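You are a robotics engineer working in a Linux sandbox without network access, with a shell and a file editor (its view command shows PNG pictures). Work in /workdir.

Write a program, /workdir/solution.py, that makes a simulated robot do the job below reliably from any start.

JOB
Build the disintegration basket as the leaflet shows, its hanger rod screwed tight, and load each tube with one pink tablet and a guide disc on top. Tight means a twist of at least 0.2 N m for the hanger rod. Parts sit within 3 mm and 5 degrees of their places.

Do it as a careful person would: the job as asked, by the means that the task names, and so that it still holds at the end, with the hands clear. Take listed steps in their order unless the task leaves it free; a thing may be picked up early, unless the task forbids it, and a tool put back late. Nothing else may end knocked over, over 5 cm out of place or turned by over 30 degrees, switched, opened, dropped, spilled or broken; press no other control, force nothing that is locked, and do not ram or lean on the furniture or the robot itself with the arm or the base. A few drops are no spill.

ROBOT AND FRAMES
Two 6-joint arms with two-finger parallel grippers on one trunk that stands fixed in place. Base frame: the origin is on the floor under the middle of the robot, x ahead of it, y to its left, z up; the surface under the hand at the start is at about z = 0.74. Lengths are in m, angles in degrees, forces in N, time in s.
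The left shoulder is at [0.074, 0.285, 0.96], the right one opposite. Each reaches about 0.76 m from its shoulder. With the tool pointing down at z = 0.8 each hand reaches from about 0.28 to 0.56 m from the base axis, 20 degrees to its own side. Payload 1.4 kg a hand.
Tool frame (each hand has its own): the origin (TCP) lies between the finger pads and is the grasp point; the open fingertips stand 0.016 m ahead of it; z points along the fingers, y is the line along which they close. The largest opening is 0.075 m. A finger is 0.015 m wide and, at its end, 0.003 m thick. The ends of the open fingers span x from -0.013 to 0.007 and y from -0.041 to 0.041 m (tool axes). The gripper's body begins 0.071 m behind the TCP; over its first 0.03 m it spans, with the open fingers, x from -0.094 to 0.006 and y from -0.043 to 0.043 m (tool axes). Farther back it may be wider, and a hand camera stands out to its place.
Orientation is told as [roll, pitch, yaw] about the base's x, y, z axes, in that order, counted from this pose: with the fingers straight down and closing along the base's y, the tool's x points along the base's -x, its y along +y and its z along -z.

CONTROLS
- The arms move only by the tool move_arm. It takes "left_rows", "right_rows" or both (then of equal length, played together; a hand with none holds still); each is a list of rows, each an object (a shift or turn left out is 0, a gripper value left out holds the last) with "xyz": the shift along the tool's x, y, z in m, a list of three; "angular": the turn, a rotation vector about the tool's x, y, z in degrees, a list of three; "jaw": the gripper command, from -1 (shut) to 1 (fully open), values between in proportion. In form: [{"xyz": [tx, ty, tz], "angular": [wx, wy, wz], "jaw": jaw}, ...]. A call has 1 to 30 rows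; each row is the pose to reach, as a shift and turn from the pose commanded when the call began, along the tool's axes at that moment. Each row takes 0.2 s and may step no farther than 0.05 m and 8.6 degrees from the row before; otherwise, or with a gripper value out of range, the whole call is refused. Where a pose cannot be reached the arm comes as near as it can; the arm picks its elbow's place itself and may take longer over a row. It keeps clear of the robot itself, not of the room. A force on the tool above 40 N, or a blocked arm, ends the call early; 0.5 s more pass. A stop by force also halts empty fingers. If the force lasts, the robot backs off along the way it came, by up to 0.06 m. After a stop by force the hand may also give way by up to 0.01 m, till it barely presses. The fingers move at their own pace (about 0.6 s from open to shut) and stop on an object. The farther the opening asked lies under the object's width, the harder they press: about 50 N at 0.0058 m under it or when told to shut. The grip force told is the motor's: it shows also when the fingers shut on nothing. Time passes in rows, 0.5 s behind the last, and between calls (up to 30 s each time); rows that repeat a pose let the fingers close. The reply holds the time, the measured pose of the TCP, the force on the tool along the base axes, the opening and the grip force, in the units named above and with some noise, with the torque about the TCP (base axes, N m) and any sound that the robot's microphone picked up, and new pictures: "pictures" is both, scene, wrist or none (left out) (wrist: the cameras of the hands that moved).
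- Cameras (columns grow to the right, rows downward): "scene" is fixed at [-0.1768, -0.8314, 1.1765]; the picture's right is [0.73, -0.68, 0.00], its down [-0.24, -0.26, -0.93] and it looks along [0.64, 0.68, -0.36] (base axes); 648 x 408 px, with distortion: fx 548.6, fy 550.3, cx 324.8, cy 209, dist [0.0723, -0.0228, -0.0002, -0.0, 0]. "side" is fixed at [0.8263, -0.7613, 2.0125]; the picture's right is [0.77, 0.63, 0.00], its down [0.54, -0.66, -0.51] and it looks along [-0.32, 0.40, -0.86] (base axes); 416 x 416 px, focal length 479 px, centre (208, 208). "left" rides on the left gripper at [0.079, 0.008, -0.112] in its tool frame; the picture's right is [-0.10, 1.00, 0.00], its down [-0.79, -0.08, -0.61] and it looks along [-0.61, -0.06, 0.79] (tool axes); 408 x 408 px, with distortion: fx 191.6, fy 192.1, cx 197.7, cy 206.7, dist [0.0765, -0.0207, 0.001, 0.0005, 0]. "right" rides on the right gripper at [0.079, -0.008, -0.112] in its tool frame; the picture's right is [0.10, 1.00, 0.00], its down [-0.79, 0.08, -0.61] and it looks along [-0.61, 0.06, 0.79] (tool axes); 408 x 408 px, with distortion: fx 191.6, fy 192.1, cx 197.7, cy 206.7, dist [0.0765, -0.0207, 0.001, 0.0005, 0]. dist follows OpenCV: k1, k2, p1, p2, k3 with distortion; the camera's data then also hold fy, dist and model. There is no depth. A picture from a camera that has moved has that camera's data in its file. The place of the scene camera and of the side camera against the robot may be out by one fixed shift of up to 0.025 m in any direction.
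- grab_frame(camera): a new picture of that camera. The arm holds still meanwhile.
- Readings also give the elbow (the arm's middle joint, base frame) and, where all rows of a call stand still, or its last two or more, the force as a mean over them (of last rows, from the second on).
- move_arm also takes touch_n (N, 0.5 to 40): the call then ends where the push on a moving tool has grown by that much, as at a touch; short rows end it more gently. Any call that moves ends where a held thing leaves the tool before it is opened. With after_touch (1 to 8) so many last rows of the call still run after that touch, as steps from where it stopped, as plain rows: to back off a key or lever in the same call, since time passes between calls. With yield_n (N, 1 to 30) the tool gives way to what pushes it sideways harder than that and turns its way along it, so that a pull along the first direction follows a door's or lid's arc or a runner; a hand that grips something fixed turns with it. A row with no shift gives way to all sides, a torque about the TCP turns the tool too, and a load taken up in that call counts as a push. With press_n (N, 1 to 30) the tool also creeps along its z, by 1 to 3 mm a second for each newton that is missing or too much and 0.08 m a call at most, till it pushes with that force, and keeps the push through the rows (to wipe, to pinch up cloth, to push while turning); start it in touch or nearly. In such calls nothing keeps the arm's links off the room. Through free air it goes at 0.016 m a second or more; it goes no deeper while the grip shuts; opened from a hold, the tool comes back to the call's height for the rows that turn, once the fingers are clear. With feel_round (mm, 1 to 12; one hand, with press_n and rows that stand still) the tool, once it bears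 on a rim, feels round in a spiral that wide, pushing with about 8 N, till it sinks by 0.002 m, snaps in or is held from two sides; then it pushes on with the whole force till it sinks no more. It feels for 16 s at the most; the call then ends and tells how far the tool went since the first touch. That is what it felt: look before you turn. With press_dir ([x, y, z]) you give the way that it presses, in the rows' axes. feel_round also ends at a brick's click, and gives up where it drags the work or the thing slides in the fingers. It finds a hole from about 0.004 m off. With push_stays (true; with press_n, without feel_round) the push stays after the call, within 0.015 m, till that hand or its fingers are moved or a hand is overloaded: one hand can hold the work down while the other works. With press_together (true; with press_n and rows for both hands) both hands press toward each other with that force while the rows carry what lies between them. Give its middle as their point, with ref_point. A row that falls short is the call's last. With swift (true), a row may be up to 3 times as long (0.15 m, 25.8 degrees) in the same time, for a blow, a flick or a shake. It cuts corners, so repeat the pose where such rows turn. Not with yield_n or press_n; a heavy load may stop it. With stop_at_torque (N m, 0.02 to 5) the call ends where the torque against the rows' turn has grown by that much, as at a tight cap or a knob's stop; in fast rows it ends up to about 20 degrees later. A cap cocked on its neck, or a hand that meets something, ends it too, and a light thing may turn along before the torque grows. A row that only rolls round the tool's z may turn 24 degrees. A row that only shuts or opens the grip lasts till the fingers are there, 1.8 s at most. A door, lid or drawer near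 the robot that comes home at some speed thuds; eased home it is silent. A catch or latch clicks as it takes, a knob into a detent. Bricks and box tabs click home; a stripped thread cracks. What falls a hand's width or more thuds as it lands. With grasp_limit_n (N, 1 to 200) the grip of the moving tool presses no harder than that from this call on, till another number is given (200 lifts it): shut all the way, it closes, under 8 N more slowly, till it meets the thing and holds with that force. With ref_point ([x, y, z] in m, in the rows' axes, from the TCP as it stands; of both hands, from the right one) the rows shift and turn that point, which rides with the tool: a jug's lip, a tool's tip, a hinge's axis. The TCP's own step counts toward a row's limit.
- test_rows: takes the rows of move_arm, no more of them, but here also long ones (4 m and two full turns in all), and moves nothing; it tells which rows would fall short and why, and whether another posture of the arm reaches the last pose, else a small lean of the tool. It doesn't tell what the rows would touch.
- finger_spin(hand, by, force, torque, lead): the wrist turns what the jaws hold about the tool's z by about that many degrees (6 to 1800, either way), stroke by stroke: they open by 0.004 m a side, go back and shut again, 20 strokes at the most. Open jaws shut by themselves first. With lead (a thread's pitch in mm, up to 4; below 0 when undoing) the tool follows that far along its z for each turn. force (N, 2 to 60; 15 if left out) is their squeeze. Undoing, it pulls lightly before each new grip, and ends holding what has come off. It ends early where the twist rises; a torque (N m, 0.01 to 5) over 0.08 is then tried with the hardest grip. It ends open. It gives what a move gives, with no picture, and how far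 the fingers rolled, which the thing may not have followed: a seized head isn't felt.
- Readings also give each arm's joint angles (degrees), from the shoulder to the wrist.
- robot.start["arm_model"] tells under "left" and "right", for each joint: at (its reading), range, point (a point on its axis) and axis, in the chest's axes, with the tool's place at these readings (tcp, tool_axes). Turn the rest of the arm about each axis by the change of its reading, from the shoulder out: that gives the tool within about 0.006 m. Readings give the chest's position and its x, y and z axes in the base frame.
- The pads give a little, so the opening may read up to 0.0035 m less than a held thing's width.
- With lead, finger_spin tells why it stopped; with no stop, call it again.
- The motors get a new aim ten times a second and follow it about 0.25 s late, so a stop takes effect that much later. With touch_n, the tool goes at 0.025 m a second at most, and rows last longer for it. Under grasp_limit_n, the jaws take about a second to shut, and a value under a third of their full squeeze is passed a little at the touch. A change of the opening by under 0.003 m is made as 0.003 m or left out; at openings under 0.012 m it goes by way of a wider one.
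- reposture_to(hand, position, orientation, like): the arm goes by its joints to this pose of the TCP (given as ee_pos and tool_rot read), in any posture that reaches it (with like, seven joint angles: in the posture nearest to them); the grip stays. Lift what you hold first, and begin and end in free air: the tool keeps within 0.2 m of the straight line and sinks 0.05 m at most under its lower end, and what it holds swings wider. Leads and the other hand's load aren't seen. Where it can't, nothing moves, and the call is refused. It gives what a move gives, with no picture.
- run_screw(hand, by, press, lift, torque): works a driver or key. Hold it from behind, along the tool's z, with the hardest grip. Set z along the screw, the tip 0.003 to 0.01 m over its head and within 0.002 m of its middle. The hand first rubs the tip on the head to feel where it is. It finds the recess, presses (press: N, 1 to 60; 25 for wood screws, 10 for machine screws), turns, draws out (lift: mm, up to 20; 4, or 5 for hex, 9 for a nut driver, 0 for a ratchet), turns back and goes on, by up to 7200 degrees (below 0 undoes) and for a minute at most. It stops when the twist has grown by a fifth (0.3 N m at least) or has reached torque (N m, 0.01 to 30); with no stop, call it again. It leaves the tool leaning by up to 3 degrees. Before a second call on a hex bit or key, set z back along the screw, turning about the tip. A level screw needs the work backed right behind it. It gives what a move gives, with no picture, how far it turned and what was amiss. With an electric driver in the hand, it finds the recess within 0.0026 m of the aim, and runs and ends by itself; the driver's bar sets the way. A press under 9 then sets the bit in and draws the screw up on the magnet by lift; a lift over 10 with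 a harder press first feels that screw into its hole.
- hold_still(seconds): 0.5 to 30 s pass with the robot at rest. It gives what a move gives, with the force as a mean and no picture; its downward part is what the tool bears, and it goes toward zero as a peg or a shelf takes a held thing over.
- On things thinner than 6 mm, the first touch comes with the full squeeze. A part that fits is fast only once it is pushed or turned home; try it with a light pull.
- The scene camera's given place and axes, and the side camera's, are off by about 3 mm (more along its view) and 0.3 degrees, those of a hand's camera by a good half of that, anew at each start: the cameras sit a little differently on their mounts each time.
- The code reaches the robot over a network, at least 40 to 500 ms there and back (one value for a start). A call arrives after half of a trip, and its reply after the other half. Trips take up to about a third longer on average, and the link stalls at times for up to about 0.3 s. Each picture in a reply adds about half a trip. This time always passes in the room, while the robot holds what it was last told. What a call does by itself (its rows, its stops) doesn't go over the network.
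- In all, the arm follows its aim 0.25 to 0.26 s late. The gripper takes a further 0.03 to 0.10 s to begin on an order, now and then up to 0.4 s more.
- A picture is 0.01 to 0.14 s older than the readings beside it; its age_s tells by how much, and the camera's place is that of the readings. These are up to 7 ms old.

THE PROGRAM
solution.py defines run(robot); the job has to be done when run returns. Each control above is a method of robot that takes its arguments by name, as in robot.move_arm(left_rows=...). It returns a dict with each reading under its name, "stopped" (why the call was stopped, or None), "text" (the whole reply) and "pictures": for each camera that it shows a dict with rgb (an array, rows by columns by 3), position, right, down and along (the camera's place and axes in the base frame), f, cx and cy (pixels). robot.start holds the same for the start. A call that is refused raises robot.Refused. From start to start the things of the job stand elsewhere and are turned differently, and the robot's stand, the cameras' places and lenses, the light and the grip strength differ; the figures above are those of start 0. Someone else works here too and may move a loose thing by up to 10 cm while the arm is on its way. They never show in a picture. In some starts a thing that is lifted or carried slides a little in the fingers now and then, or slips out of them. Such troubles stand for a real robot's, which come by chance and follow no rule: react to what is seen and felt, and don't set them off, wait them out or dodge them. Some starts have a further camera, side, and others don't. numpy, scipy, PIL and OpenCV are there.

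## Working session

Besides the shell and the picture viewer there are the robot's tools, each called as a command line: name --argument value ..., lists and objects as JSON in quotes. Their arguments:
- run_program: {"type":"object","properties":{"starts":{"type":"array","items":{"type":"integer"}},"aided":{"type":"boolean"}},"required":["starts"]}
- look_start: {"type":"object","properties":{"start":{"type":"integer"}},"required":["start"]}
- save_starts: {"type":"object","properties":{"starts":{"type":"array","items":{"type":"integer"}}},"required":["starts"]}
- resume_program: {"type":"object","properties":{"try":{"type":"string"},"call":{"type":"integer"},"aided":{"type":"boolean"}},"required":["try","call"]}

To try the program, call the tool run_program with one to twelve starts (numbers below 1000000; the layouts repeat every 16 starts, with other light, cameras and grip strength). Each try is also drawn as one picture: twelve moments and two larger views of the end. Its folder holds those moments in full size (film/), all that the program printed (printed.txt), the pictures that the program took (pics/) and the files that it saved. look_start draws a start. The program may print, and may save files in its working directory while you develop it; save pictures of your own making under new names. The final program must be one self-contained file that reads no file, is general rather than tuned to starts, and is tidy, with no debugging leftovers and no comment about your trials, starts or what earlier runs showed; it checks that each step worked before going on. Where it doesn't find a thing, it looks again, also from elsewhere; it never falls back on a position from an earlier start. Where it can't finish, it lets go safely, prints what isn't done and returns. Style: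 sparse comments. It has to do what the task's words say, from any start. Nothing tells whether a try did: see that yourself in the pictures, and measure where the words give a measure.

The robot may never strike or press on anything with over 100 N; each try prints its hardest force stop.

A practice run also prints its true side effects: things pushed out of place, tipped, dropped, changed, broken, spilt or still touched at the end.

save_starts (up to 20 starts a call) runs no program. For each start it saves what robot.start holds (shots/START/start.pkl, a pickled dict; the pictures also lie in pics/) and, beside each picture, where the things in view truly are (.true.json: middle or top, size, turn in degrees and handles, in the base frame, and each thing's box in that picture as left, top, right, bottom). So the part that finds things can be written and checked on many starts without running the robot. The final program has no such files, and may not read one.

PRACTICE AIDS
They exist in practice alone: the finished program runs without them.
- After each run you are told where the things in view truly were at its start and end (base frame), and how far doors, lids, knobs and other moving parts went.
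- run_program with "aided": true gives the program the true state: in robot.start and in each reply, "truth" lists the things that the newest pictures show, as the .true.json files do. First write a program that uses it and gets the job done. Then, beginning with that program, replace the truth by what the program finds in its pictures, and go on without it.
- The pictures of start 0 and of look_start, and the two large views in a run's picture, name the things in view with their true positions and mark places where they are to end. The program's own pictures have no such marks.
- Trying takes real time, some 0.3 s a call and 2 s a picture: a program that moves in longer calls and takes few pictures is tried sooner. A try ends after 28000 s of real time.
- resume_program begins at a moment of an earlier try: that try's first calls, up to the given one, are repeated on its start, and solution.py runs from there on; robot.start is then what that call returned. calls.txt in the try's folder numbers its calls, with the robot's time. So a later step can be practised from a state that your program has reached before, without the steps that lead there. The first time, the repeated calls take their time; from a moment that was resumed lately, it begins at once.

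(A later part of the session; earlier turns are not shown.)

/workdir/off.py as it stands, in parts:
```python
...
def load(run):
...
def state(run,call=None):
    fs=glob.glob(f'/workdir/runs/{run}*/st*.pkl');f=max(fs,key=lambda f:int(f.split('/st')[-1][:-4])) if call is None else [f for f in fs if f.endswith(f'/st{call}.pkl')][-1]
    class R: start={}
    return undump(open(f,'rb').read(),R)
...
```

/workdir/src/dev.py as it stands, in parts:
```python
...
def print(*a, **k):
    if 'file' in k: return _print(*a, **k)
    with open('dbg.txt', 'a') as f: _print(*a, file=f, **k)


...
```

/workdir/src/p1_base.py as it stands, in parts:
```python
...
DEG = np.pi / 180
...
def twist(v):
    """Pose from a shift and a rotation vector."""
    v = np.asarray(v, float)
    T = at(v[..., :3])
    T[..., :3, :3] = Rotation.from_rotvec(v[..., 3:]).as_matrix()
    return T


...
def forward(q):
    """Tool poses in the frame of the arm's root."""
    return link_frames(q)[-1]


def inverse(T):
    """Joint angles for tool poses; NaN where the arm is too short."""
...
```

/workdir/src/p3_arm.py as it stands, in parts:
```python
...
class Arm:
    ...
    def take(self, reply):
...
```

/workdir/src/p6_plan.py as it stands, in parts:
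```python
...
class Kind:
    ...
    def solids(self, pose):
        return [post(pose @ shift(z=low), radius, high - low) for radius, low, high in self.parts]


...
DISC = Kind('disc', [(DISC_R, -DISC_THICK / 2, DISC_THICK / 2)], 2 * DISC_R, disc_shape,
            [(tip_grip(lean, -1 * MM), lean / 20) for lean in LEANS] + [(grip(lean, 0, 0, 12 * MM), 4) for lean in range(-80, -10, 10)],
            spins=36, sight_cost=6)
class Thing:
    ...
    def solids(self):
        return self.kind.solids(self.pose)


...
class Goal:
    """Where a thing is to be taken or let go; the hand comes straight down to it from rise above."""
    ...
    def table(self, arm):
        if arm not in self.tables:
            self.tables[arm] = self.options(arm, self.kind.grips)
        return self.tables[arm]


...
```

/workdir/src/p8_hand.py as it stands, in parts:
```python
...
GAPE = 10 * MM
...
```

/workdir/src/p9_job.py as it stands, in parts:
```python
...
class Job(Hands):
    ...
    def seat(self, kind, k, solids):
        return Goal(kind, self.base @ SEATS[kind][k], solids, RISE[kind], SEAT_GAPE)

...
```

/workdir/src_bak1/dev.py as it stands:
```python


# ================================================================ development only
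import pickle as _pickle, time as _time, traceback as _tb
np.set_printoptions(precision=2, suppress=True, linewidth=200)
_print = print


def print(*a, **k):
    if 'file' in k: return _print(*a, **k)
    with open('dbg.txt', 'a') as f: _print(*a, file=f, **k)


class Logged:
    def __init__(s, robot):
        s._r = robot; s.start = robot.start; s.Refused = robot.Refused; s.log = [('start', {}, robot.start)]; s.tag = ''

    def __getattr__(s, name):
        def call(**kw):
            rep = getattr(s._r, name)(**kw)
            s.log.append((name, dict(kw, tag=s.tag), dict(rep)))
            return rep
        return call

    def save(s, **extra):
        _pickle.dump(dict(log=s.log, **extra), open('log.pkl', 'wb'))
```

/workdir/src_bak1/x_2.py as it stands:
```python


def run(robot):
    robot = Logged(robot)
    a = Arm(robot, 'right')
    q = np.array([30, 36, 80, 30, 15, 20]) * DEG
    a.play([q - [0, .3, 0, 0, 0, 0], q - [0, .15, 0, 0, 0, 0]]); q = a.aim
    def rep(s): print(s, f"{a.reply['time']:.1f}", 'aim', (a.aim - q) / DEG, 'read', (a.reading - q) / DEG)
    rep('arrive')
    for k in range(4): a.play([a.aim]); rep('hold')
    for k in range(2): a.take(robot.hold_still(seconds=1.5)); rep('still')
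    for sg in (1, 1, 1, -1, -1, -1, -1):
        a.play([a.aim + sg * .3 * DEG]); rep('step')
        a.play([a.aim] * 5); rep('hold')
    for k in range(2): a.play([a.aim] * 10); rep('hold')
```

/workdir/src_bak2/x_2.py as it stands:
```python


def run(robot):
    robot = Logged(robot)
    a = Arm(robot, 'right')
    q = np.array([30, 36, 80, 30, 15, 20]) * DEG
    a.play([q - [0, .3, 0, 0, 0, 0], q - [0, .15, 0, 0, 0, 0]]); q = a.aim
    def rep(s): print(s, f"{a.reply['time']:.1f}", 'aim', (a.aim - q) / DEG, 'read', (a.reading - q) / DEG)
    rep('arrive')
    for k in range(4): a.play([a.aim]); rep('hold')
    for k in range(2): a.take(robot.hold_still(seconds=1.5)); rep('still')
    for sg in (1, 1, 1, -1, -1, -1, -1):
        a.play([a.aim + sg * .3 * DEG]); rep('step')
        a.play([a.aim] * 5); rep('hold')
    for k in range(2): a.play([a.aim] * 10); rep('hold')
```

View /workdir/start0/pics/000_scene.png

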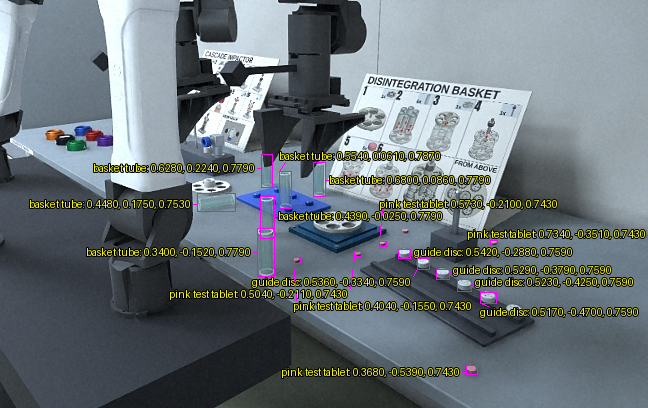

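```bash
cd /workdir && ls runs/024_start33 runs/025_start33; cat runs/024_start33/dbg.txt | head -150
```

```text
runs/024_start33:
calls.txt
dbg.txt
film
film.png
log.pkl
pics
printed.txt
solution.py
st658.pkl
st705.pkl
st749.pkl
st789.pkl
st923.pkl

runs/025_start33:
calls.txt
dbg.txt
film
film.png
log.pkl
pics
printed.txt
solution.py
st827.pkl
DUMP 658
DISC 2 [ 421.29 -351.3   758.99] ('right', np.float64(5.2), True, np.float64(30.08768375689069), np.float64(29.99999999999999)) call 658
  go right 2 -0.002 [ 418. -351.  811.] [ -8.  18. 129.   3.   1.   2.]
  sight disc 0.96 27 [-2.   -0.04 -0.23]
   glide [-1.1  -1.28  1.88 -0.18  0.09 -0.34] lead [17.16 -3.47  2.06  0.15 -0.04  2.98] 0.0 [-5.7, 2.8, 1.9] 
   glide [ 0.49 -0.71  3.18  0.01 -0.43 -0.27] lead [16.   -1.09  0.65  0.15 -0.04  2.98] 0.08 [0.3, 1.0, 1.4] 
   glide [-0.54 -0.69  0.51  0.02 -0.32 -0.39] lead [15.78  0.48 -1.73  0.15 -0.04  2.98] 0.2 [0.0, -1.7, 1.2] 
  sight disc 1.0 56 [ 0.59  0.02 -0.66]
   glide [-3.09 -0.23 -4.59  0.14  0.39 -0.49] lead [16.    1.47 -2.11  0.15 -0.04  2.98] 0.3 [-0.4, -0.5, -2.0] 
   glide [ 2.2  -0.54  5.9   0.06 -0.8  -0.3 ] lead [16.    1.64  1.33  0.15 -0.04  2.98] 0.26 [-1.7, 0.0, 1.9] 
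  top 0.29864229984548596
   glide [-2.48  0.17 -2.65  0.23  0.47 -0.34] lead [16.    1.64  1.33  0.15 -0.04  2.98] 0.3 [-0.1, -0.5, -1.8] 
   glide [ 0.21  0.    3.74  0.21 -0.32 -0.38] lead [16.    1.64  1.33  0.15 -0.04  2.98] 0.29 [-0.7, -0.4, 1.1] 
   glide [ 0.39  0.06  1.02  0.21 -0.32 -0.27] lead [15.84  1.64 -1.48  0.15 -0.04  2.98] 0.19 [0.2, -1.0, 1.1] 
   glide [-0.04 -0.5   0.08  0.03 -0.39 -0.4 ] lead [15.55  1.6  -2.24  0.15 -0.04  2.98] 0.21 [1.0, -0.5, 1.3] 
   glide [-0.63  0.64 -0.74  0.21 -0.31 -0.29] lead [15.64  2.39 -2.29  0.15 -0.04  2.98] 0.3 [-0.9, -0.1, 1.2] 
   glide [-0.83  0.67 -0.25  0.21 -0.31 -0.27] lead [15.92  0.49 -1.74  0.15 -0.04  2.98] 0.18 [0.7, -0.9, 0.9] 
  tips 3.803695241200579 [-0.83  0.67 -0.25]
  width 0.0192 33.5
   glide [-2.16  0.95 -4.05  0.23  0.43  0.02] lead [15.92  0.49 -1.74  0.15 -0.04  2.98] 0.01 [2.0, 0.0, -0.9] 
  go right 3 0.0001 [412. -28. 888.] [38. 25. 98. 27.  4.  7.]
  load 0.14 [-0.77 -0.48 -0.78] [-0.2   1.27  0.11]
  lid 0.85 151 [-0.44 -0.51 -0.6 ] [ 0.03  0.17 -1.94]
   glide [ 1.29  0.97  1.37  0.07  0.11 -0.08] lead [ 0.34 -1.04 -2.9   0.17  0.66  3.18] 0.0 [-0.2, 0.1, 0.6] 
   glide [ 0.44  0.3  -0.16 -0.03  0.29 -0.08] lead [-0.63 -1.77 -3.92  0.17  0.66  3.18] 0.0 [-0.3, 1.0, 0.2] 
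   glide [ 0.27 -0.41  0.24  0.02  0.2  -0.08] lead [-0.95 -1.99 -3.81  0.17  0.66  3.18] 0.0 [-0.9, 0.0, 0.6] 
  load 0.12 [ 0.32  0.02 -0.49] [-0.27  0.53  0.16]
  lid 0.73 98 [-0.63 -0.22 -0.75] [ 0.14  0.18 -1.36]
   glide [ 2.58 -2.38 -1.14  0.19  0.38 -0.35] lead [-2.23 -0.28 -3.99  0.17  0.66  3.18] 0.3 [1.4, 0.1, 1.1] 
   glide [ 2.98  2.79  5.52  0.75 -0.43  0.02] lead [-4.16  1.5  -3.13  0.17  0.66  3.18] 0.3 [0.8, -0.3, 4.2] 
  load 0.12 [-0.35  0.    0.42] [ 0.19 -0.41 -0.12]
  lid 0.7 92 [-0.65 -0.56 -1.11] [ 0.11  0.19 -1.52]
  probe [ 1.54  0.93 -0.91] [2.99 7.19 0.  ]
   glide [-1.96 -1.3  -8.12 -0.49  1.02 -0.01] lead [-4.16  1.5  -3.13  0.17  0.66  3.18] 0.3 [0.4, -0.1, -1.5] 
   glide [-3.44  3.94 -4.33  0.06  0.51  0.3 ] lead [-4.16  1.5  -3.13  0.17  0.66  3.18] 0.0 [1.1, 2.4, -0.5] 
   glide [-1.55  0.58  0.6   0.14  0.56  0.06] lead [-1.58 -1.46  0.12  0.17  0.66  3.18] 0.0 [0.5, 1.1, -0.6] 
   glide [-0.79 -0.53  0.91  0.09  0.64  0.05] lead [-0.42 -1.89 -0.33  0.17  0.66  3.18] 0.0 [-1.4, -0.4, 0.3] 
   glide [1.33 0.65 2.62 0.29 0.3  0.06] lead [ 0.18 -1.49 -1.01  0.17  0.66  3.18] 0.0 [0.1, 0.2, 2.2] 
   glide [1.05 0.77 1.12 0.42 0.26 0.11] lead [-0.82 -1.98 -2.98  0.17  0.66  3.18] 0.0 [-0.1, -0.2, 1.8] 
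   glide [-1.14 -1.27 -2.98  0.19  0.47  0.02] lead [-1.61 -2.55 -3.82  0.17  0.66  3.18] 0.04 [0.8, 0.9, 0.4] 
   glide [-1.59 -1.41 -1.8   0.04  0.73  0.05] lead [-0.75 -1.6  -1.58  0.17  0.66  3.18] 0.01 [-4.6, -3.5, -0.5] 
   glide [ 0.44 -0.47 -0.68  0.22  0.26  0.02] lead [ 0.44 -0.54 -0.23  0.14  0.12  3.14] 0.19 [1.0, 0.8, 0.2] 
   glide [ 1.68  0.5   4.84  0.59 -0.21  0.02] lead [-0.29  0.34  0.28  0.14  0.12  3.14] 0.24 [-0.7, 0.1, 1.9] 
   glide [ 1.68  0.41  6.53  0.59 -0.21 -0.02] lead [-0.29  0.34  0.28  0.14  0.12  3.14] 0.28 [-0.2, -0.4, 3.0] 
  enter [0. 0. 0.] [ 1.68  0.41 -2.17]
   glide [-0.7  -1.56 -2.29 -0.    0.47 -0.05] lead [-0.29  0.34  0.28  0.14  0.12  3.14] 0.3 [0.7, 0.0, -1.0] 
   glide [1.61 0.56 2.72 0.27 0.17 0.01] lead [0.23 1.51 2.   0.14 0.12 3.14] 0.3 [1.9, 0.8, 0.5] 
   glide [ 1.18  0.78  1.43  0.37 -0.    0.01] lead [-0.98  1.09 -0.04  0.14  0.12  3.14] 0.3 [6.4, 2.9, 0.6] 
   glide [-0.33 -0.3  -1.07  0.27  0.17  0.02] lead [-1.87  0.5  -1.12  0.14  0.12  3.14] 0.29 [1.5, 0.4, 0.1] 
   glide [ 1.18  1.51  4.03  0.52 -0.26  0.11] lead [-1.62  0.73 -0.32  0.14  0.12  3.14] 0.3 [0.1, -0.3, 0.9] 
   glide [ 1.4   1.69  6.11  0.52 -0.25  0.13] lead [-1.62  0.73 -0.32  0.14  0.12  3.14] 0.28 [0.7, -0.8, 3.1] 
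  enter [-0.  0.  0.] [ 1.4   1.69 -2.59]
   glide [ -1.36  -0.84 -10.07  -0.47   0.63  -0.01] lead [-2.93 -0.42 -5.46 -0.12  0.41  3.09] 0.25 [0.9, 0.6, -0.3] 
  lid 0.78 115 [-0.29 -0.64 -0.66] [ 0.21  0.07 -1.76]
DUMP 705
DISC 1 [ 381.32 -171.34  758.91] ('left', np.float64(5.3), True, np.float64(30.044003742999116), np.float64(29.99999999999999)) call 705
  go right 3 -0.0017 [ 227. -400. 1000.] [-30.  -6. 106.  80.   0.   0.]
  go left 3 -0.002 [ 380. -168.  811.] [-56.  55.  63.  31.   3.   3.]
  sight disc 0.93 26 [-0.77  1.15 -0.17]
   glide [-1.81  0.22 -0.9  -0.33 -0.09 -0.19] lead [-4.08 -0.59 -3.93  0.    0.    0.  ] 0.0 [2.5, -1.9, 1.0] 
   glide [-1.11 -0.75  0.74 -0.41 -0.13 -0.22] lead [-0.89  0.47 -3.25  0.    0.    0.  ] 0.23 [-0.6, 1.7, 1.0] 
   glide [-0.81 -1.1   0.01 -0.41 -0.13 -0.25] lead [ 0.37  1.31 -3.8   0.    0.    0.  ] 0.26 [-0.3, -0.8, 1.0] 
  sight disc 0.95 53 [ 0.59 -0.97 -1.11]
   glide [-1.17  0.81 -3.32 -0.2   0.   -0.29] lead [ 1.24  2.31 -3.81  0.    0.    0.  ] 0.3 [-1.6, 2.1, 0.2] 
   glide [ 0.23 -1.29  4.24 -0.54 -0.2  -0.28] lead [ 2.12  1.7  -1.32  0.    0.    0.  ] 0.29 [-1.3, 1.6, 1.3] 
  top -1.3590528816436858
   glide [-1.87  1.87 -8.9   0.54  0.52 -0.22] lead [ 2.12  1.7  -1.32  0.    0.    0.  ] 0.28 [0.2, -0.1, -0.9] 
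   glide [ 0.85 -1.43  2.85 -0.19 -0.   -0.13] lead [ 2.12  1.7  -1.32  0.    0.    0.  ] 0.24 [-0.2, 0.3, 0.4] 
   glide [-0.3   0.33 -1.18 -0.02  0.1  -0.18] lead [ 1.48  2.77 -3.46  0.    0.    0.  ] 0.29 [0.5, -1.1, 1.1] 
   glide [ 0.03  0.18  1.7  -0.11  0.05 -0.19] lead [ 1.71  2.53 -2.58  0.    0.    0.  ] 0.3 [-0.9, -0.7, 0.3] 
   glide [ 0.44 -0.11  1.94 -0.28 -0.05 -0.19] lead [ 1.68  2.39 -3.85  0.    0.    0.  ] 0.3 [-1.0, 0.5, 0.4] 
   glide [ 0.43  0.02  0.74 -0.28 -0.05 -0.16] lead [ 1.35  2.48 -5.31  0.    0.    0.  ] 0.27 [-0.4, -0.5, 0.6] 
  tips 3.121452705424711 [0.43 0.02 0.74]
  width 0.0192 33.4
   glide [ -1.91   2.02 -10.07   0.38   0.32  -0.04] lead [ 1.35  2.48 -5.31  0.    0.    0.  ] 0.3 [-0.9, 0.5, -1.0] 
  go left 4 0.0016 [413.   7. 886.] [-41.  25.  97.  28.  -5. -10.]
  load 0.05 [-0.22  0.18 -0.24] [-0.16  0.83  0.09]
  lid 0.79 142 [-0.34  0.64 -0.51] [ 0.02  0.18 -2.09]
   glide [-1.18 -2.17  0.36 -0.13 -0.07  0.07] lead [-0.88  0.44 -3.25  0.    0.    0.  ] 0.26 [0.7, -1.0, 2.3] 
   glide [-0.95 -0.7   0.09 -0.1   0.03 -0.07] lead [ 0.16  2.25 -3.52  0.    0.    0.  ] 0.3 [0.1, -0.3, 0.2] 
   glide [ 0.14 -0.09  0.18 -0.11  0.04 -0.07] lead [ 0.87  2.78 -3.58  0.    0.    0.  ] 0.3 [-0.3, -0.2, 1.7] 
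  load 0.07 [-0.   -0.06  0.09] [-0.04 -0.38  0.02]
  lid 0.71 95 [-0.44 -0.08 -0.75] [ 0.01  0.04 -2.04]
   glide [ 0.63  0.06  0.67 -0.34 -0.25 -0.02] lead [ 0.76  2.85 -3.72  0.    0.    0.  ] 0.3 [-0.2, 0.4, -0.1] 
   glide [ 1.91 -0.92  3.95 -0.71 -0.71 -0.06] lead [-0.84  1.43 -4.23  0.    0.    0.  ] 0.17 [-0.2, 0.5, 0.8] 
  load 0.06 [-0.19 -0.09  0.27] [ 0.06  0.53 -0.04]
  lid 0.66 83 [-0.35  0.06 -1.02] [ 0.05 -0.04 -1.64]
  probe [-0.51  0.38  0.33] [4.33 2.41 0.  ]
   glide [-2.73  3.01 -9.33  0.32  0.52  0.02] lead [-0.84  1.43 -4.23  0.    0.    0.  ] 0.08 [-0.5, 1.0, -2.0] 
   glide [ 0.7   3.44 -5.46  0.    0.22  0.13] lead [-0.84  1.43 -4.23  0.    0.    0.  ] 0.0 [1.4, 0.3, -0.2] 
   glide [-0.41 -0.05  1.68 -0.1   0.18 -0.03] lead [-1.37 -1.15 -0.13  0.    0.    0.  ] 0.0 [0.6, -0.5, 0.8] 
   glide [ 0.96 -1.44  2.77 -0.3  -0.16 -0.04] lead [-1.06 -1.11 -1.39  0.    0.    0.  ] 0.0 [0.8, 0.2, 1.6] 
   glide [ 0.97 -1.53  6.87 -0.3  -0.16 -0.04] lead [-1.06 -1.11 -1.39  0.    0.    0.  ] 0.0 [0.2, 0.9, 2.8] 
  enter [0. 0. 0.] [ 0.97 -1.53 -1.83]
   glide [-1.19  0.5  -3.77  0.25  0.43  0.03] lead [-1.06 -1.11 -1.39  0.    0.    0.  ] 0.06 [0.3, 0.4, -0.3] 
   glide [ 0.26 -1.13  1.49  0.07  0.3  -0.05] lead [-0.17 -1.49  1.44  0.    0.    0.  ] 0.08 [0.2, 0.1, -0.3] 
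   glide [-0.24 -0.78  0.68  0.02  0.22 -0.16] lead [0.5  0.38 0.32 0.   0.   0.  ] 0.29 [0.4, -0.5, 0.6] 
   glide [ 0.37 -1.17  1.54 -0.09  0.05 -0.16] lead [ 0.73  1.02 -0.19  0.    0.    0.  ] 0.28 [-0.3, -1.2, -0.4] 
   glide [-0.08  0.12  0.07 -0.04  0.14 -0.07] lead [ 0.53  1.99 -1.35  0.    0.    0.  ] 0.3 [1.6, -0.9, 0.8] 
   glide [ 0.43  0.07  2.89 -0.24 -0.21 -0.05] lead [ 0.59  1.9  -1.4   0.    0.    0.  ] 0.27 [-1.7, 1.1, 1.0] 
   glide [ 0.78 -0.08  5.67 -0.29 -0.29 -0.02] lead [ 0.59  1.9  -1.4   0.    0.    0.  ] 0.23 [2.4, -1.8, 1.6] 
  enter [-0.  0.  0.] [ 0.78 -0.08 -3.03]
   glide [ -1.94   1.39 -10.21   0.32   0.38  -0.02] lead [-0.3   2.11 -7.01  0.    0.    0.  ] 0.3 [0.4, 0.0, -0.7] 
  lid 0.75 110 [-0.41 -0.17 -0.31] [ 0.02 -0.02 -2.02]
DUMP 749
DISC 3 [ 401.16 -261.23  758.95] ('right', np.float64(6.4), True, np.float64(30.014357903809152), np.float64(29.99999999999999)) call 749
  go left 3 -0.0019 [ 240.  400. 1000.] [ 30.  -5. 105.  81.   0.   0.]
  go right 2 -0.0047 [ 398. -262.  811.] [  6.  14. 134.   2.  -2.  -4.]
  sight disc 1.0 28 [-1.73 -0.57 -0.2 ]
   glide [-2.19 -1.47  0.41  0.15 -0.18  0.2 ] lead [11.96 -4.16  0.14  0.32 -0.    3.29] 0.0 [-2.8, 0.5, 1.4] 
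   glide [ 0.88 -1.48  1.4   0.11 -0.38  0.09] lead [13.46 -1.72 -0.16  0.32 -0.    3.29] 0.16 [-0.2, 0.3, 0.7] 
   glide [ 1.75 -1.05  2.02  0.17 -0.66  0.05] lead [12.74  0.01 -1.21  0.32 -0.    3.29] 0.3 [0.9, -0.9, 1.5] 
  sight disc 0.91 51 [ 1.08  0.09 -1.11]
   glide [-0.61  0.05 -2.86  0.19 -0.31  0.1 ] lead [11.43  0.8  -2.73  0.32 -0.    3.29] 0.3 [0.7, 0.1, -0.7] 
   glide [ 5.73  0.93  6.09  0.3  -1.6   0.14] lead [11.89  0.76 -0.58  0.32 -0.    3.29] 0.26 [-1.3, -0.4, 4.0] 
  top 0.4943135571286335
   glide [-2.59  0.47 -3.59  0.14  0.29  0.25] lead [11.89  0.76 -0.58  0.32 -0.    3.29] 0.3 [-0.6, -1.1, -1.4] 
   glide [ 1.38  0.93  1.48  0.19 -0.3   0.2 ] lead [11.89  0.76 -0.58  0.32 -0.    3.29] 0.3 [0.5, -0.2, 0.8] 
   glide [ 0.23  0.94  0.88  0.21 -0.4   0.32] lead [11.01 -1.29 -1.7   0.32 -0.    3.29] 0.08 [0.8, -0.3, 1.2] 
   glide [-0.64  0.83 -0.25  0.19 -0.3   0.4 ] lead [10.87 -2.38 -2.35  0.32 -0.    3.29] 0.0 [0.6, 0.3, 0.3] 
   glide [-0.74  0.43 -0.36  0.17 -0.2   0.4 ] lead [11.35 -3.   -2.17  0.32 -0.    3.29] 0.0 [-0.9, 0.6, 0.1] 
   glide [-0.65 -0.87 -0.57  0.15 -0.1   0.3 ] lead [11.91 -3.32 -1.9   0.32 -0.    3.29] 0.0 [-1.2, 1.1, 0.6] 
  tips 3.674320649734465 [-0.65 -0.87 -0.57]
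  width 0.0192 37.8
   glide [-2.22 -1.08 -3.34  0.03  0.27  0.37] lead [11.91 -3.32 -1.9   0.32 -0.    3.29] 0.0 [-0.8, 0.4, -2.9] 
  go right 2 -0.0016 [442. -45. 888.] [ 28.  36.  79.  50. -27. -58.]
  load 0.06 [-2.2  -0.48 -2.48] [ 0.82 -2.04 -0.49]
  lid 0.79 141 [ 0.16 -1.1  -0.58] [ 0.16  0.08 -1.92]
   glide [-1.49 -0.41 -1.21  0.11  0.27 -0.06] lead [ 0.94 -1.07 -2.72  0.03  0.35  3.18] 0.0 [-3.1, -1.2, 0.3] 
   glide [-0.41  0.02  0.36  0.01  0.36 -0.01] lead [ 2.06 -0.77 -1.82  0.03  0.35  3.18] 0.0 [-3.9, -1.6, -0.1] 
   glide [ 0.75  0.68  2.04  0.21  0.1  -0.06] lead [ 2.37 -0.78 -2.09  0.03  0.35  3.18] 0.0 [-0.9, 0.6, 0.3] 
   glide [ 0.65 -0.06  0.34  0.11  0.1   0.05] lead [ 1.81 -1.29 -3.62  0.03  0.35  3.18] 0.0 [0.1, 0.7, 0.8] 
  load 0.05 [-0.01 -0.09 -0.16] [ 1.08  0.41 -0.56]
  lid 0.77 95 [ 0.25 -1.06 -1.05] [ 0.15  0.17 -1.46]
   glide [ 0.25  0.15 -1.45 -0.12 -0.06 -0.03] lead [ 0.32  0.28 -3.88  0.03  0.35  3.18] 0.03 [-2.0, -0.9, 0.4] 
   glide [ 1.15  0.69  6.73 -0.02 -0.23  0.06] lead [ 0.13  0.17 -2.79  0.03  0.35  3.18] 0.04 [-6.3, -3.3, 3.9] 
  load 0.06 [ 0.23 -0.08 -0.33] [ 0.76  1.72 -0.32]
  lid 0.76 90 [-0.05 -0.77 -1.38] [ 0.05  0.18 -1.46]
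  probe [-0.17  4.42 -2.58] [-3.04  3.78  0.  ]
   glide [-1.13 -0.57 -3.55 -0.41  0.46  0.08] lead [ 0.13  0.17 -2.79  0.03  0.35  3.18] 0.0 [-0.3, -0.8, -0.5] 
   glide [-1.39  1.2  -1.08 -0.45  0.   -0.03] lead [ 0.13  0.17 -2.79  0.03  0.35  3.18] 0.0 [-2.7, -1.2, -0.7] 
   glide [ 0.69 -0.47  1.57 -0.04 -0.08  0.32] lead [ 1.17 -0.73 -1.98  0.03  0.35  3.18] 0.0 [-1.6, 0.2, 1.5] 
   glide [ 1.06 -0.1   0.98  0.06 -0.17  0.34] lead [-0.32  1.15 -3.16  0.03  0.35  3.18] 0.12 [0.7, -0.2, 1.2] 
   glide [ 0.5  -0.6  -0.53 -0.04 -0.08  0.26] lead [-1.69  2.12 -3.89  0.03  0.35  3.18] 0.25 [1.0, 0.3, 0.7] 
   glide [ 1.17  0.47  1.75  0.05 -0.17  0.06] lead [-2.22  2.82 -3.5   0.03  0.35  3.18] 0.3 [1.5, 0.9, 2.4] 
   glide [ 0.68  0.51  6.46  0.15 -0.17  0.01] lead [-2.22  2.82 -3.5   0.03  0.35  3.18] 0.25 [1.2, 0.0, 2.9] 
  enter [0. 0. 0.] [ 0.68  0.51 -2.24]
   glide [ -2.53  -0.19 -14.9   -0.58   1.03   0.08] lead [ -2.15   1.87 -10.03  -0.32   0.52   3.19] 0.3 [1.8, 0.3, -0.8] 
  lid 0.79 111 [ 0.6  -1.17 -0.51] [ 0.16  0.11 -0.98]
DUMP 789
```

```bash
cd /workdir && cat > t32.py <<'E'
exec(open('off.py').read())
job=state('023',658)
kind=DISC
things=[t for t in job.loose if t.kind is kind]
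for t in things[:3]:
    g=Goal(kind,t.pose,job.solids(t),kind.lift,GAPE)
    for a in job.arms: print('pick',a.side,t.place*1e3,g.table(a)[0][:13].round(1))
for k in range(6):
    g=job.seat(kind,k,job.solids())
    for a in job.arms: print('seat',k,a.side,g.table(a)[0][:13].round(1))
print(kind.grip_costs[:13])
E
python3 t32.py; cat runs/025_start33/dbg.txt | grep -v glide | head -70; grep -n "disc" shots/0/pics/000_scene.true.json | head -3; python3 - <<'E'
import json
t=json.load(open('/workdir/shots/0/pics/000_scene.true.json'))
print([x for x in (t if isinstance(t,list) else t['things']) if 'disc' in x['name']][:1])
E
```

```text
pick left [ 411.32 -306.22  758.77] [ inf  inf  inf  inf  inf  inf  inf  inf  inf  inf 13.3  8.4 13.3]
pick right [ 411.32 -306.22  758.77] [ 1.7  1.7  1.7  1.7  1.7  1.7  1.7  2.2  2.7  3.2  3.8  5.5 12. ]
pick left [ 390.95 -216.24  758.88] [ inf  inf  inf  inf  inf  inf  2.8  2.5  2.9  3.5  4.3  5.6 10.7]
pick right [ 390.95 -216.24  758.88] [ 1.7  1.7  1.7  1.7  1.7  1.7  1.7  2.2  2.7  3.2  3.8  5.6 11.8]
pick left [ 401.16 -261.23  758.95] [ inf  inf  inf  inf  inf  inf  inf  inf  4.3  3.8  4.5  5.8 10.9]
pick right [ 401.16 -261.23  758.95] [ 1.7  1.7  1.7  1.7  1.7  1.7  1.7  2.2  2.7  3.2  3.8  5.6 11.8]
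seat 0 left [ 6.5  8.   8.8 10.9  6.4  3.9  3.1  3.3  3.6  4.   5.   6.6  8.1]
seat 0 right [10.7  inf 11.   8.7  8.8  9.   9.5  inf  inf  inf 13.8 14.  16. ]
seat 1 left [9.7 inf inf inf 3.4 2.5 2.  2.3 2.8 3.3 4.2 5.7 7.2]
seat 1 right [7.8 8.7 9.3 9.7 4.5 3.7 3.4 3.7 4.1 4.4 5.8 7.5 9.2]
seat 2 left [8.6 9.  9.3 9.8 4.7 3.9 3.5 3.8 4.2 4.6 6.  7.7 9.4]
seat 2 right [inf inf inf inf 3.6 2.6 2.  2.3 2.7 3.3 4.1 5.7 7.2]
seat 3 left [ inf  inf  inf  8.9  8.8  9.   9.5  inf  inf  inf  inf  inf 19.3]
seat 3 right [ 7.3  8.7  9.5 10.4  6.8  4.   3.2  3.4  3.7  4.1  5.1  6.7  8.2]
seat 4 left [inf inf inf 8.9 8.4 8.5 9.  inf inf inf inf inf inf]
seat 4 right [ 9.9 10.5  9.2  9.   9.2  9.5 10.2  inf  inf  inf 11.4 12.1 13.9]
seat 5 left [10.  10.7  9.7  9.2  9.3  9.6 10.3  inf 10.6  inf 10.9 11.8 13.5]
seat 5 right [inf inf inf 8.5 8.3 8.5 9.  inf inf inf inf inf inf]
[0.   0.25 0.5  0.75 1.   1.25 1.5  1.75 2.   2.25 2.5  2.75 3.  ]
POKE 2 0 2.44133629184332
  go right 4 -0.0006 [416. -26. 888.] [ 42.  49.  57.  75.  -0. -68.]
  lid 0.61 111 [ 0.36 -1.39  0.14] [ 0.02  0.18 -0.69]
BORES 0.2640299 [ 0.56 -0.47 -2.45] [ 0.76 -9.61] ([([0.424, -0.025, 0.839], 18, [0.83, 0.848])], [-2.1, -2.6, 0.0])
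WIPE [0, -3] 0.7 0.9 ([([0.424, -0.025, 0.839], 11, [0.832, 0.846])], [2.2, 0.9, 3.0])
WIPE [3, -3] 1.7 0.7 ([([0.424, -0.025, 0.84], 13, [0.832, 0.848])], [-0.9, -2.3, 2.0])
WIPE [6, -3] 4.4 -0.8 ([([0.424, -0.025, 0.839], 15, [0.831, 0.847])], [-1.6, -2.5, 0.2])
WIPE [9, -3] 7.0 -1.1 ([([0.424, -0.025, 0.839], 15, [0.831, 0.847])], [-0.9, -3.1, 0.2])
WIPE [12, -3] 10.3 -1.4 ([([0.424, -0.025, 0.839], 15, [0.831, 0.847])], [-2.7, -3.6, 0.3])
WIPE [15, -1] 14.5 -1.2 ([([0.423, -0.025, 0.84], 19, [0.832, 0.848])], [5.7, 4.6, -0.3])
WIPE [15, 8] 13.9 5.4 ([([0.423, -0.025, 0.84], 19, [0.832, 0.848])], [-1.2, -0.9, -1.8])
  go right 2 -0.002 [416. -26. 888.] [ 42.  49.  57.  75.  -0. -68.]
  lid 0.64 114 [ 0.67 -1.26  0.41] [ 0.09  0.16 -0.83]
BORES 0.20641501 [ 0.59 -0.09 -1.58] [13.84 12.12] ([([0.423, -0.025, 0.84], 19, [0.832, 0.848])], [0.3, 0.0, 0.0])
WIPE [0, -3] -0.2 -0.7 ([([0.424, -0.025, 0.839], 14, [0.831, 0.847])], [1.8, 1.9, 1.1])
WIPE [3, -3] 0.1 -0.7 ([([0.424, -0.025, 0.839], 14, [0.831, 0.847])], [2.1, 2.5, 1.0])
WIPE [6, -3] 0.4 -0.6 ([([0.424, -0.025, 0.839], 14, [0.831, 0.847])], [3.3, 3.2, 0.5])
WIPE [9, -3] 3.3 -0.4 ([([0.424, -0.025, 0.839], 11, [0.832, 0.846])], [1.8, 2.5, 0.2])
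WIPE [12, -3] 9.9 -3.7 ([([0.424, -0.025, 0.771], 0, [0.766, 0.775])], [2.5, 2.1, 0.8])
WIPE [15, -1] 14.0 -3.1 ([([0.424, -0.025, 0.771], 0, [0.766, 0.775])], [3.0, 2.9, -0.1])
WIPE [15, 8] 15.5 5.6 ([([0.424, -0.025, 0.771], 0, [0.766, 0.775])], [-0.1, 0.2, -0.6])
  go right 2 -0.002 [416. -26. 888.] [ 42.  49.  57.  75.  -0. -68.]
  lid 0.62 116 [ 0.26 -1.43  0.48] [ 0.03  0.1  -0.96]
BORES 0.14116263 [-2.63  0.68 -2.36] [-4.56 50.37] ([([0.424, -0.025, 0.771], 0, [0.766, 0.775])], [-1.5, -0.6, 0.2])
POKE 3 5 2.4036016896535295
  go right 4 -0.0002 [442. -41. 889.] [32. 55. 44. 76.  2. 22.]
  lid 0.68 125 [ 0.09 -0.32 -0.77] [-0.14 -0.03 -1.72]
BORES 0.19070995 [ 0.16 -0.16 -0.95] [  6.6  -24.13] ([([0.45, -0.041, 0.84], 26, [0.83, 0.849])], [-6.2, -3.2, -2.6])
WIPE [0, -3] -0.3 0.4 ([([0.45, -0.041, 0.84], 26, [0.83, 0.849])], [0.6, 1.0, 2.7])
WIPE [3, -3] -0.2 0.7 ([([0.45, -0.041, 0.84], 26, [0.83, 0.849])], [-1.8, -2.2, 0.2])
WIPE [6, -3] 1.3 1.3 ([([0.45, -0.041, 0.84], 24, [0.831, 0.849])], [-2.8, -2.8, 0.7])
WIPE [9, -3] 6.1 0.1 ([([0.45, -0.041, 0.771], 0, [0.766, 0.775])], [-2.6, -2.4, -0.6])
WIPE [12, -3] 9.1 -0.2 ([([0.45, -0.041, 0.771], 0, [0.766, 0.775])], [-1.4, -1.8, -1.1])
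WIPE [15, -1] 10.8 1.4 ([([0.45, -0.041, 0.771], 0, [0.766, 0.775])], [-3.3, -0.8, -0.3])
WIPE [15, 8] 11.7 12.0 ([([0.45, -0.041, 0.771], 0, [0.766, 0.775])], [-2.9, -2.3, -0.5])
  go right 2 -0.002 [442. -41. 889.] [32. 55. 44. 76.  2. 22.]
  lid 0.7 124 [ 0.31  0.05 -0.26] [-0.13 -0.1  -1.62]
BORES 0.016935935 [-1.18 -2.43 -1.69] [  9.71 -20.49] ([([0.45, -0.041, 0.771], 0, [0.766, 0.775])], [2.8, 3.0, 0.9])
DUMP 827
1:{"time_s": 0.0, "things": [{"name": "basket tube", "centre": [0.68, 0.086, 0.779], "size": [0.026, 0.026, 0.078], "yaw": 146.0, "tilt": 0, "foot_top_z": [0.74, 0.817], "box": [313, 162, 325, 196]}, {"name": "pink test tablet", "centre": [0.734, -0.351, 0.743], "size": [0.012, 0.012, 0.006], "yaw": -115.0, "tilt": 0, "foot_top_z": [0.74, 0.746], "box": [490, 240, 497, 245]}, {"name": "guide disc", "centre": [0.542, -0.288, 0.759], "size": [0.021, 0.021, 0.01], "yaw": -98.0, "tilt": 0, "foot_top_z": [0.754, 0.763], "box": [398, 249, 410, 258]}, {"name": "basket tube", "centre": [0.439, -0.025, 0.779], "size": [0.026, 0.026, 0.078], "yaw": 42.0, "tilt": 0, "foot_top_z": [0.74, 0.817], "box": [260, 196, 274, 238]}, {"name": "pink test tablet", "centre": [0.368, -0.539, 0.743], "size": [0.012, 0.012, 0.006], "yaw": -32.0, "tilt": 0, "foot_top_z": [0.74, 0.746], "box": [466, 365, 477, 374]}, {"name": "guide disc", "centre": [0.536, -0.334, 0.759], "size": [0.021, 0.021, 0.01], "yaw": -98.0, "tilt": 0, "foot_top_z": [0.754, 0.763], "box": [417, 258, 429, 269]}, {"name": "basket tube", "centre": [0.34, -0.152, 0.779], "size": [0.026, 0.026, 0.078], "yaw": 23.0, "tilt": 0, "foot_top_z": [0.74, 0.817], "box": [257, 228, 274, 276]}, {"name": "pink test tablet", "centre": [0.504, -0.211, 0.743], "size": [0.012, 0.012, 0.006], "yaw": -119.0, "tilt": 0, "foot_top_z":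 [0.74, 0.746], "box": [354, 251, 361, 256]}, {"name": "guide disc", "centre": [0.529, -0.379, 0.759], "size": [0.021, 0.021, 0.01], "yaw": -98.0, "tilt": 0, "foot_top_z": [0.754, 0.763], "box": [436, 269, 449, 279]}, {"name": "basket tube", "centre": [0.628, 0.224, 0.779], "size": [0.026, 0.026, 0.078], "yaw": -88.0, "tilt": 0, "foot_top_z": [0.74, 0.817], "box": [261, 154, 272, 187]}, {"name": "pink test tablet", "centre": [0.573, -0.21, 0.743], "size": [0.012, 0.012, 0.006], "yaw": 88.0, "tilt": 0, "foot_top_z": [0.74, 0.746], "box": [379, 241, 386, 246]}, {"name": "guide disc", "centre": [0.523, -0.425, 0.759], "size": [0.021, 0.021, 0.01], "yaw": -98.0, "tilt": 0, "foot_top_z": [0.754, 0.763], "box": [457, 279, 471, 291]}, {"name": "basket tube", "centre": [0.448, 0.175, 0.753], "size": [0.026, 0.026, 0.078], "yaw": -107.0, "tilt": 90, "foot_top_z": [0.735, 0.771], "box": [197, 193, 235, 211]}, {"name": "pink test tablet", "centre": [0.404, -0.155, 0.743], "size": [0.012, 0.012, 0.006], "yaw": 12.0, "tilt": 0, "foot_top_z": [0.74, 0.746], "box": [293, 257, 300, 263]}, {"name": "guide disc", "centre": [0.517, -0.47, 0.759], "size": [0.021, 0.021, 0.01], "yaw": -98.0, "tilt": 0, "foot_top_z": [0.754, 0.763], "box": [480, 292, 496, 303]}, {"name": "basket tube", "centre": [0.554, 0.061, 0.787], "size": [0.026, 0.026, 0.078], "yaw": 120.0, "tilt": 0, "foot_top_z": [0.748, 0.825], "box": [279, 171, 291, 208]}]}
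[{'name': 'guide disc', 'centre': [0.542, -0.288, 0.759], 'size': [0.021, 0.021, 0.01], 'yaw': -98.0, 'tilt': 0, 'foot_top_z': [0.754, 0.763], 'box': [398, 249, 410, 258]}]
```

```bash
cd /workdir && grep -h -E "sight rod|ROD|load|enter|stud" runs/01[5-9]*/dbg.txt | grep -A8 -E "^ROD" | head -60; cat t25.py; cat runs/019*/printed.txt | tail -20; cat src/x_2.py
```

```text
ROD 0 [ 601.64 -216.89  830.  ] ('right', np.float64(3.6), True, np.float64(29.99999999999999), np.float64(29.99999999999999)) call 222
  sight rod 0.37 53 [ 1.3  -0.15 -1.09]
  sight rod 0.5 147 [ 2.06  0.01 -0.11]
  load 0.83 104 [-1.35 -0.2   0.12] [ 0.34  1.17 -0.21]
  load 0.79 100 [-0.29 -0.04  0.35] [-0.13  0.44  0.08]
  load 0.83 105 [-0.23 -0.02  0.29] [-0.03  0.21  0.02]
  enter [0. 0. 0.] [ 0.03  0.74 -7.13]
import sys
exec(open('off.py').read())
d=_pickle.load(open(glob.glob(f'/workdir/runs/{sys.argv[1]}*/log.pkl')[-1],'rb'))
last=None
for i,(n,kw,rep) in enumerate(d['log']):
    s=[(t['name'],t['centre'],t['yaw'],t.get('tilt'),t.get('foot_top_z')) for t in rep.get('truth',[]) if any(k in t['name'] for k in sys.argv[2:])]
    if s and s!=last: print(i+d['first'],s);last=s


def main(job):
    spots = free_spots(job.arms, job.solids(), job.base, 6)
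    for arm in job.arms:
        for lean in (0, 15, 30, 45, 60):
            tools = np.array([at(s) @ rot(Z, bearing(s - arm.root[:3, 3])) @ tip_grip(lean, 0) for s in spots])
            c = Goal(TABLET, at([0, 0, 0]), job.solids(), .035, GAPE).judge(arm, shift(z=.002) @ tools)
            if c.min() == np.inf: continue
            tool = tools[c.argmin()]
            job.go(arm, arm.solve(shift(z=.03) @ tool), .022)
            arm.descend(tool, (.015, .008, .005))
            zs = []
            for h in (2, 0, -2, -4, -6, -9):
                arm.push(shift(z=h * MM) @ tool); zs.append((carry(arm.tool, FINGER)[:, 2].min() - TABLE) * 1e3)
            print('TOUCH', arm.side, lean, tool[:2, 3], np.array(zs))
            arm.rise(.04)
    job.empty[ROD] = []
    job.tight = True
    job.work()
```

```bash
cd /workdir && cat > t33.py <<'E'
exec(open('off.py').read())
def jac(q):
    T=forward(q);P=forward(q+np.eye(6)*1e-5)
    return np.c_[(P[:,:3,3]-T[:3,3]),Rotation.from_matrix(P[:,:3,:3]@T[:3,:3].T).as_rotvec()].T*1e5
D=[];TA=[]
for run,c in (('024',658),('025',789)):
    try: job=state(run,c)
    except Exception: job=state('024',c)
    d=_pickle.load(open(glob.glob(f'/workdir/runs/{run}*/log.pkl')[-1],'rb'))
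    for n,kw,rep in d['log'][1:]:
        for a in job.arms:
            rows=kw.get(a.side+'_rows')
            if not rows: continue
            r=rows[-1];a.aim=inverse(forward(a.aim)@twist(np.r_[r['xyz'],np.array(r['angular'])*DEG]))
            a.take(rep)
            if rep['stopped']: a.aim=a.reading;continue
            w=np.r_[rep[a.side+'_wrist_force'],rep[a.side+'_torque']]
            D.append(np.r_[a.aim-a.reading,a.side=='left']);TA.append(jac(a.reading).T@w)
D=np.array(D);TA=np.array(TA)
for s in (0,1):
  m=D[:,6]==s
  for j in range(6):
    A=np.c_[D[m,j],np.ones(m.sum())];x=np.linalg.lstsq(A,TA[m,j],rcond=None)[0]
    print(s,j,x.round(2),'corr',np.corrcoef(D[m,j],TA[m,j])[0,1].round(2),'err deg mean/sd',(D[m,j].mean()/DEG).round(2),(D[m,j].std()/DEG).round(2),TA[m,j].std().round(2))
E
python3 t33.py
```

```text
0 0 [-9.13 -0.07] corr -0.22 err deg mean/sd -0.34 0.42 0.31
0 1 [ 0.23 -0.17] corr 0.01 err deg mean/sd 0.92 1.45 0.58
0 2 [-4.8  -0.16] corr -0.23 err deg mean/sd -1.02 2.15 0.79
0 3 [ 4.02 -0.02] corr 0.14 err deg mean/sd 0.49 1.12 0.57
0 4 [-0.02  0.01] corr -0.0 err deg mean/sd -1.24 0.75 0.12
0 5 [-6.2  -0.34] corr -0.41 err deg mean/sd -3.12 0.34 0.09
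1 0 [-46.42  -0.03] corr -0.35 err deg mean/sd -0.1 0.13 0.3
1 1 [-41.98  -0.19] corr -0.48 err deg mean/sd 0.13 0.36 0.55
1 2 [-48.72   0.14] corr -0.38 err deg mean/sd 0.48 0.36 0.79
1 3 [20.54  0.1 ] corr 0.21 err deg mean/sd -0.53 0.32 0.54
1 4 [8.62 0.01] corr 0.2 err deg mean/sd -0.03 0.14 0.11
1 5 [-7.66  0.01] corr -0.37 err deg mean/sd 0.06 0.18 0.07
```

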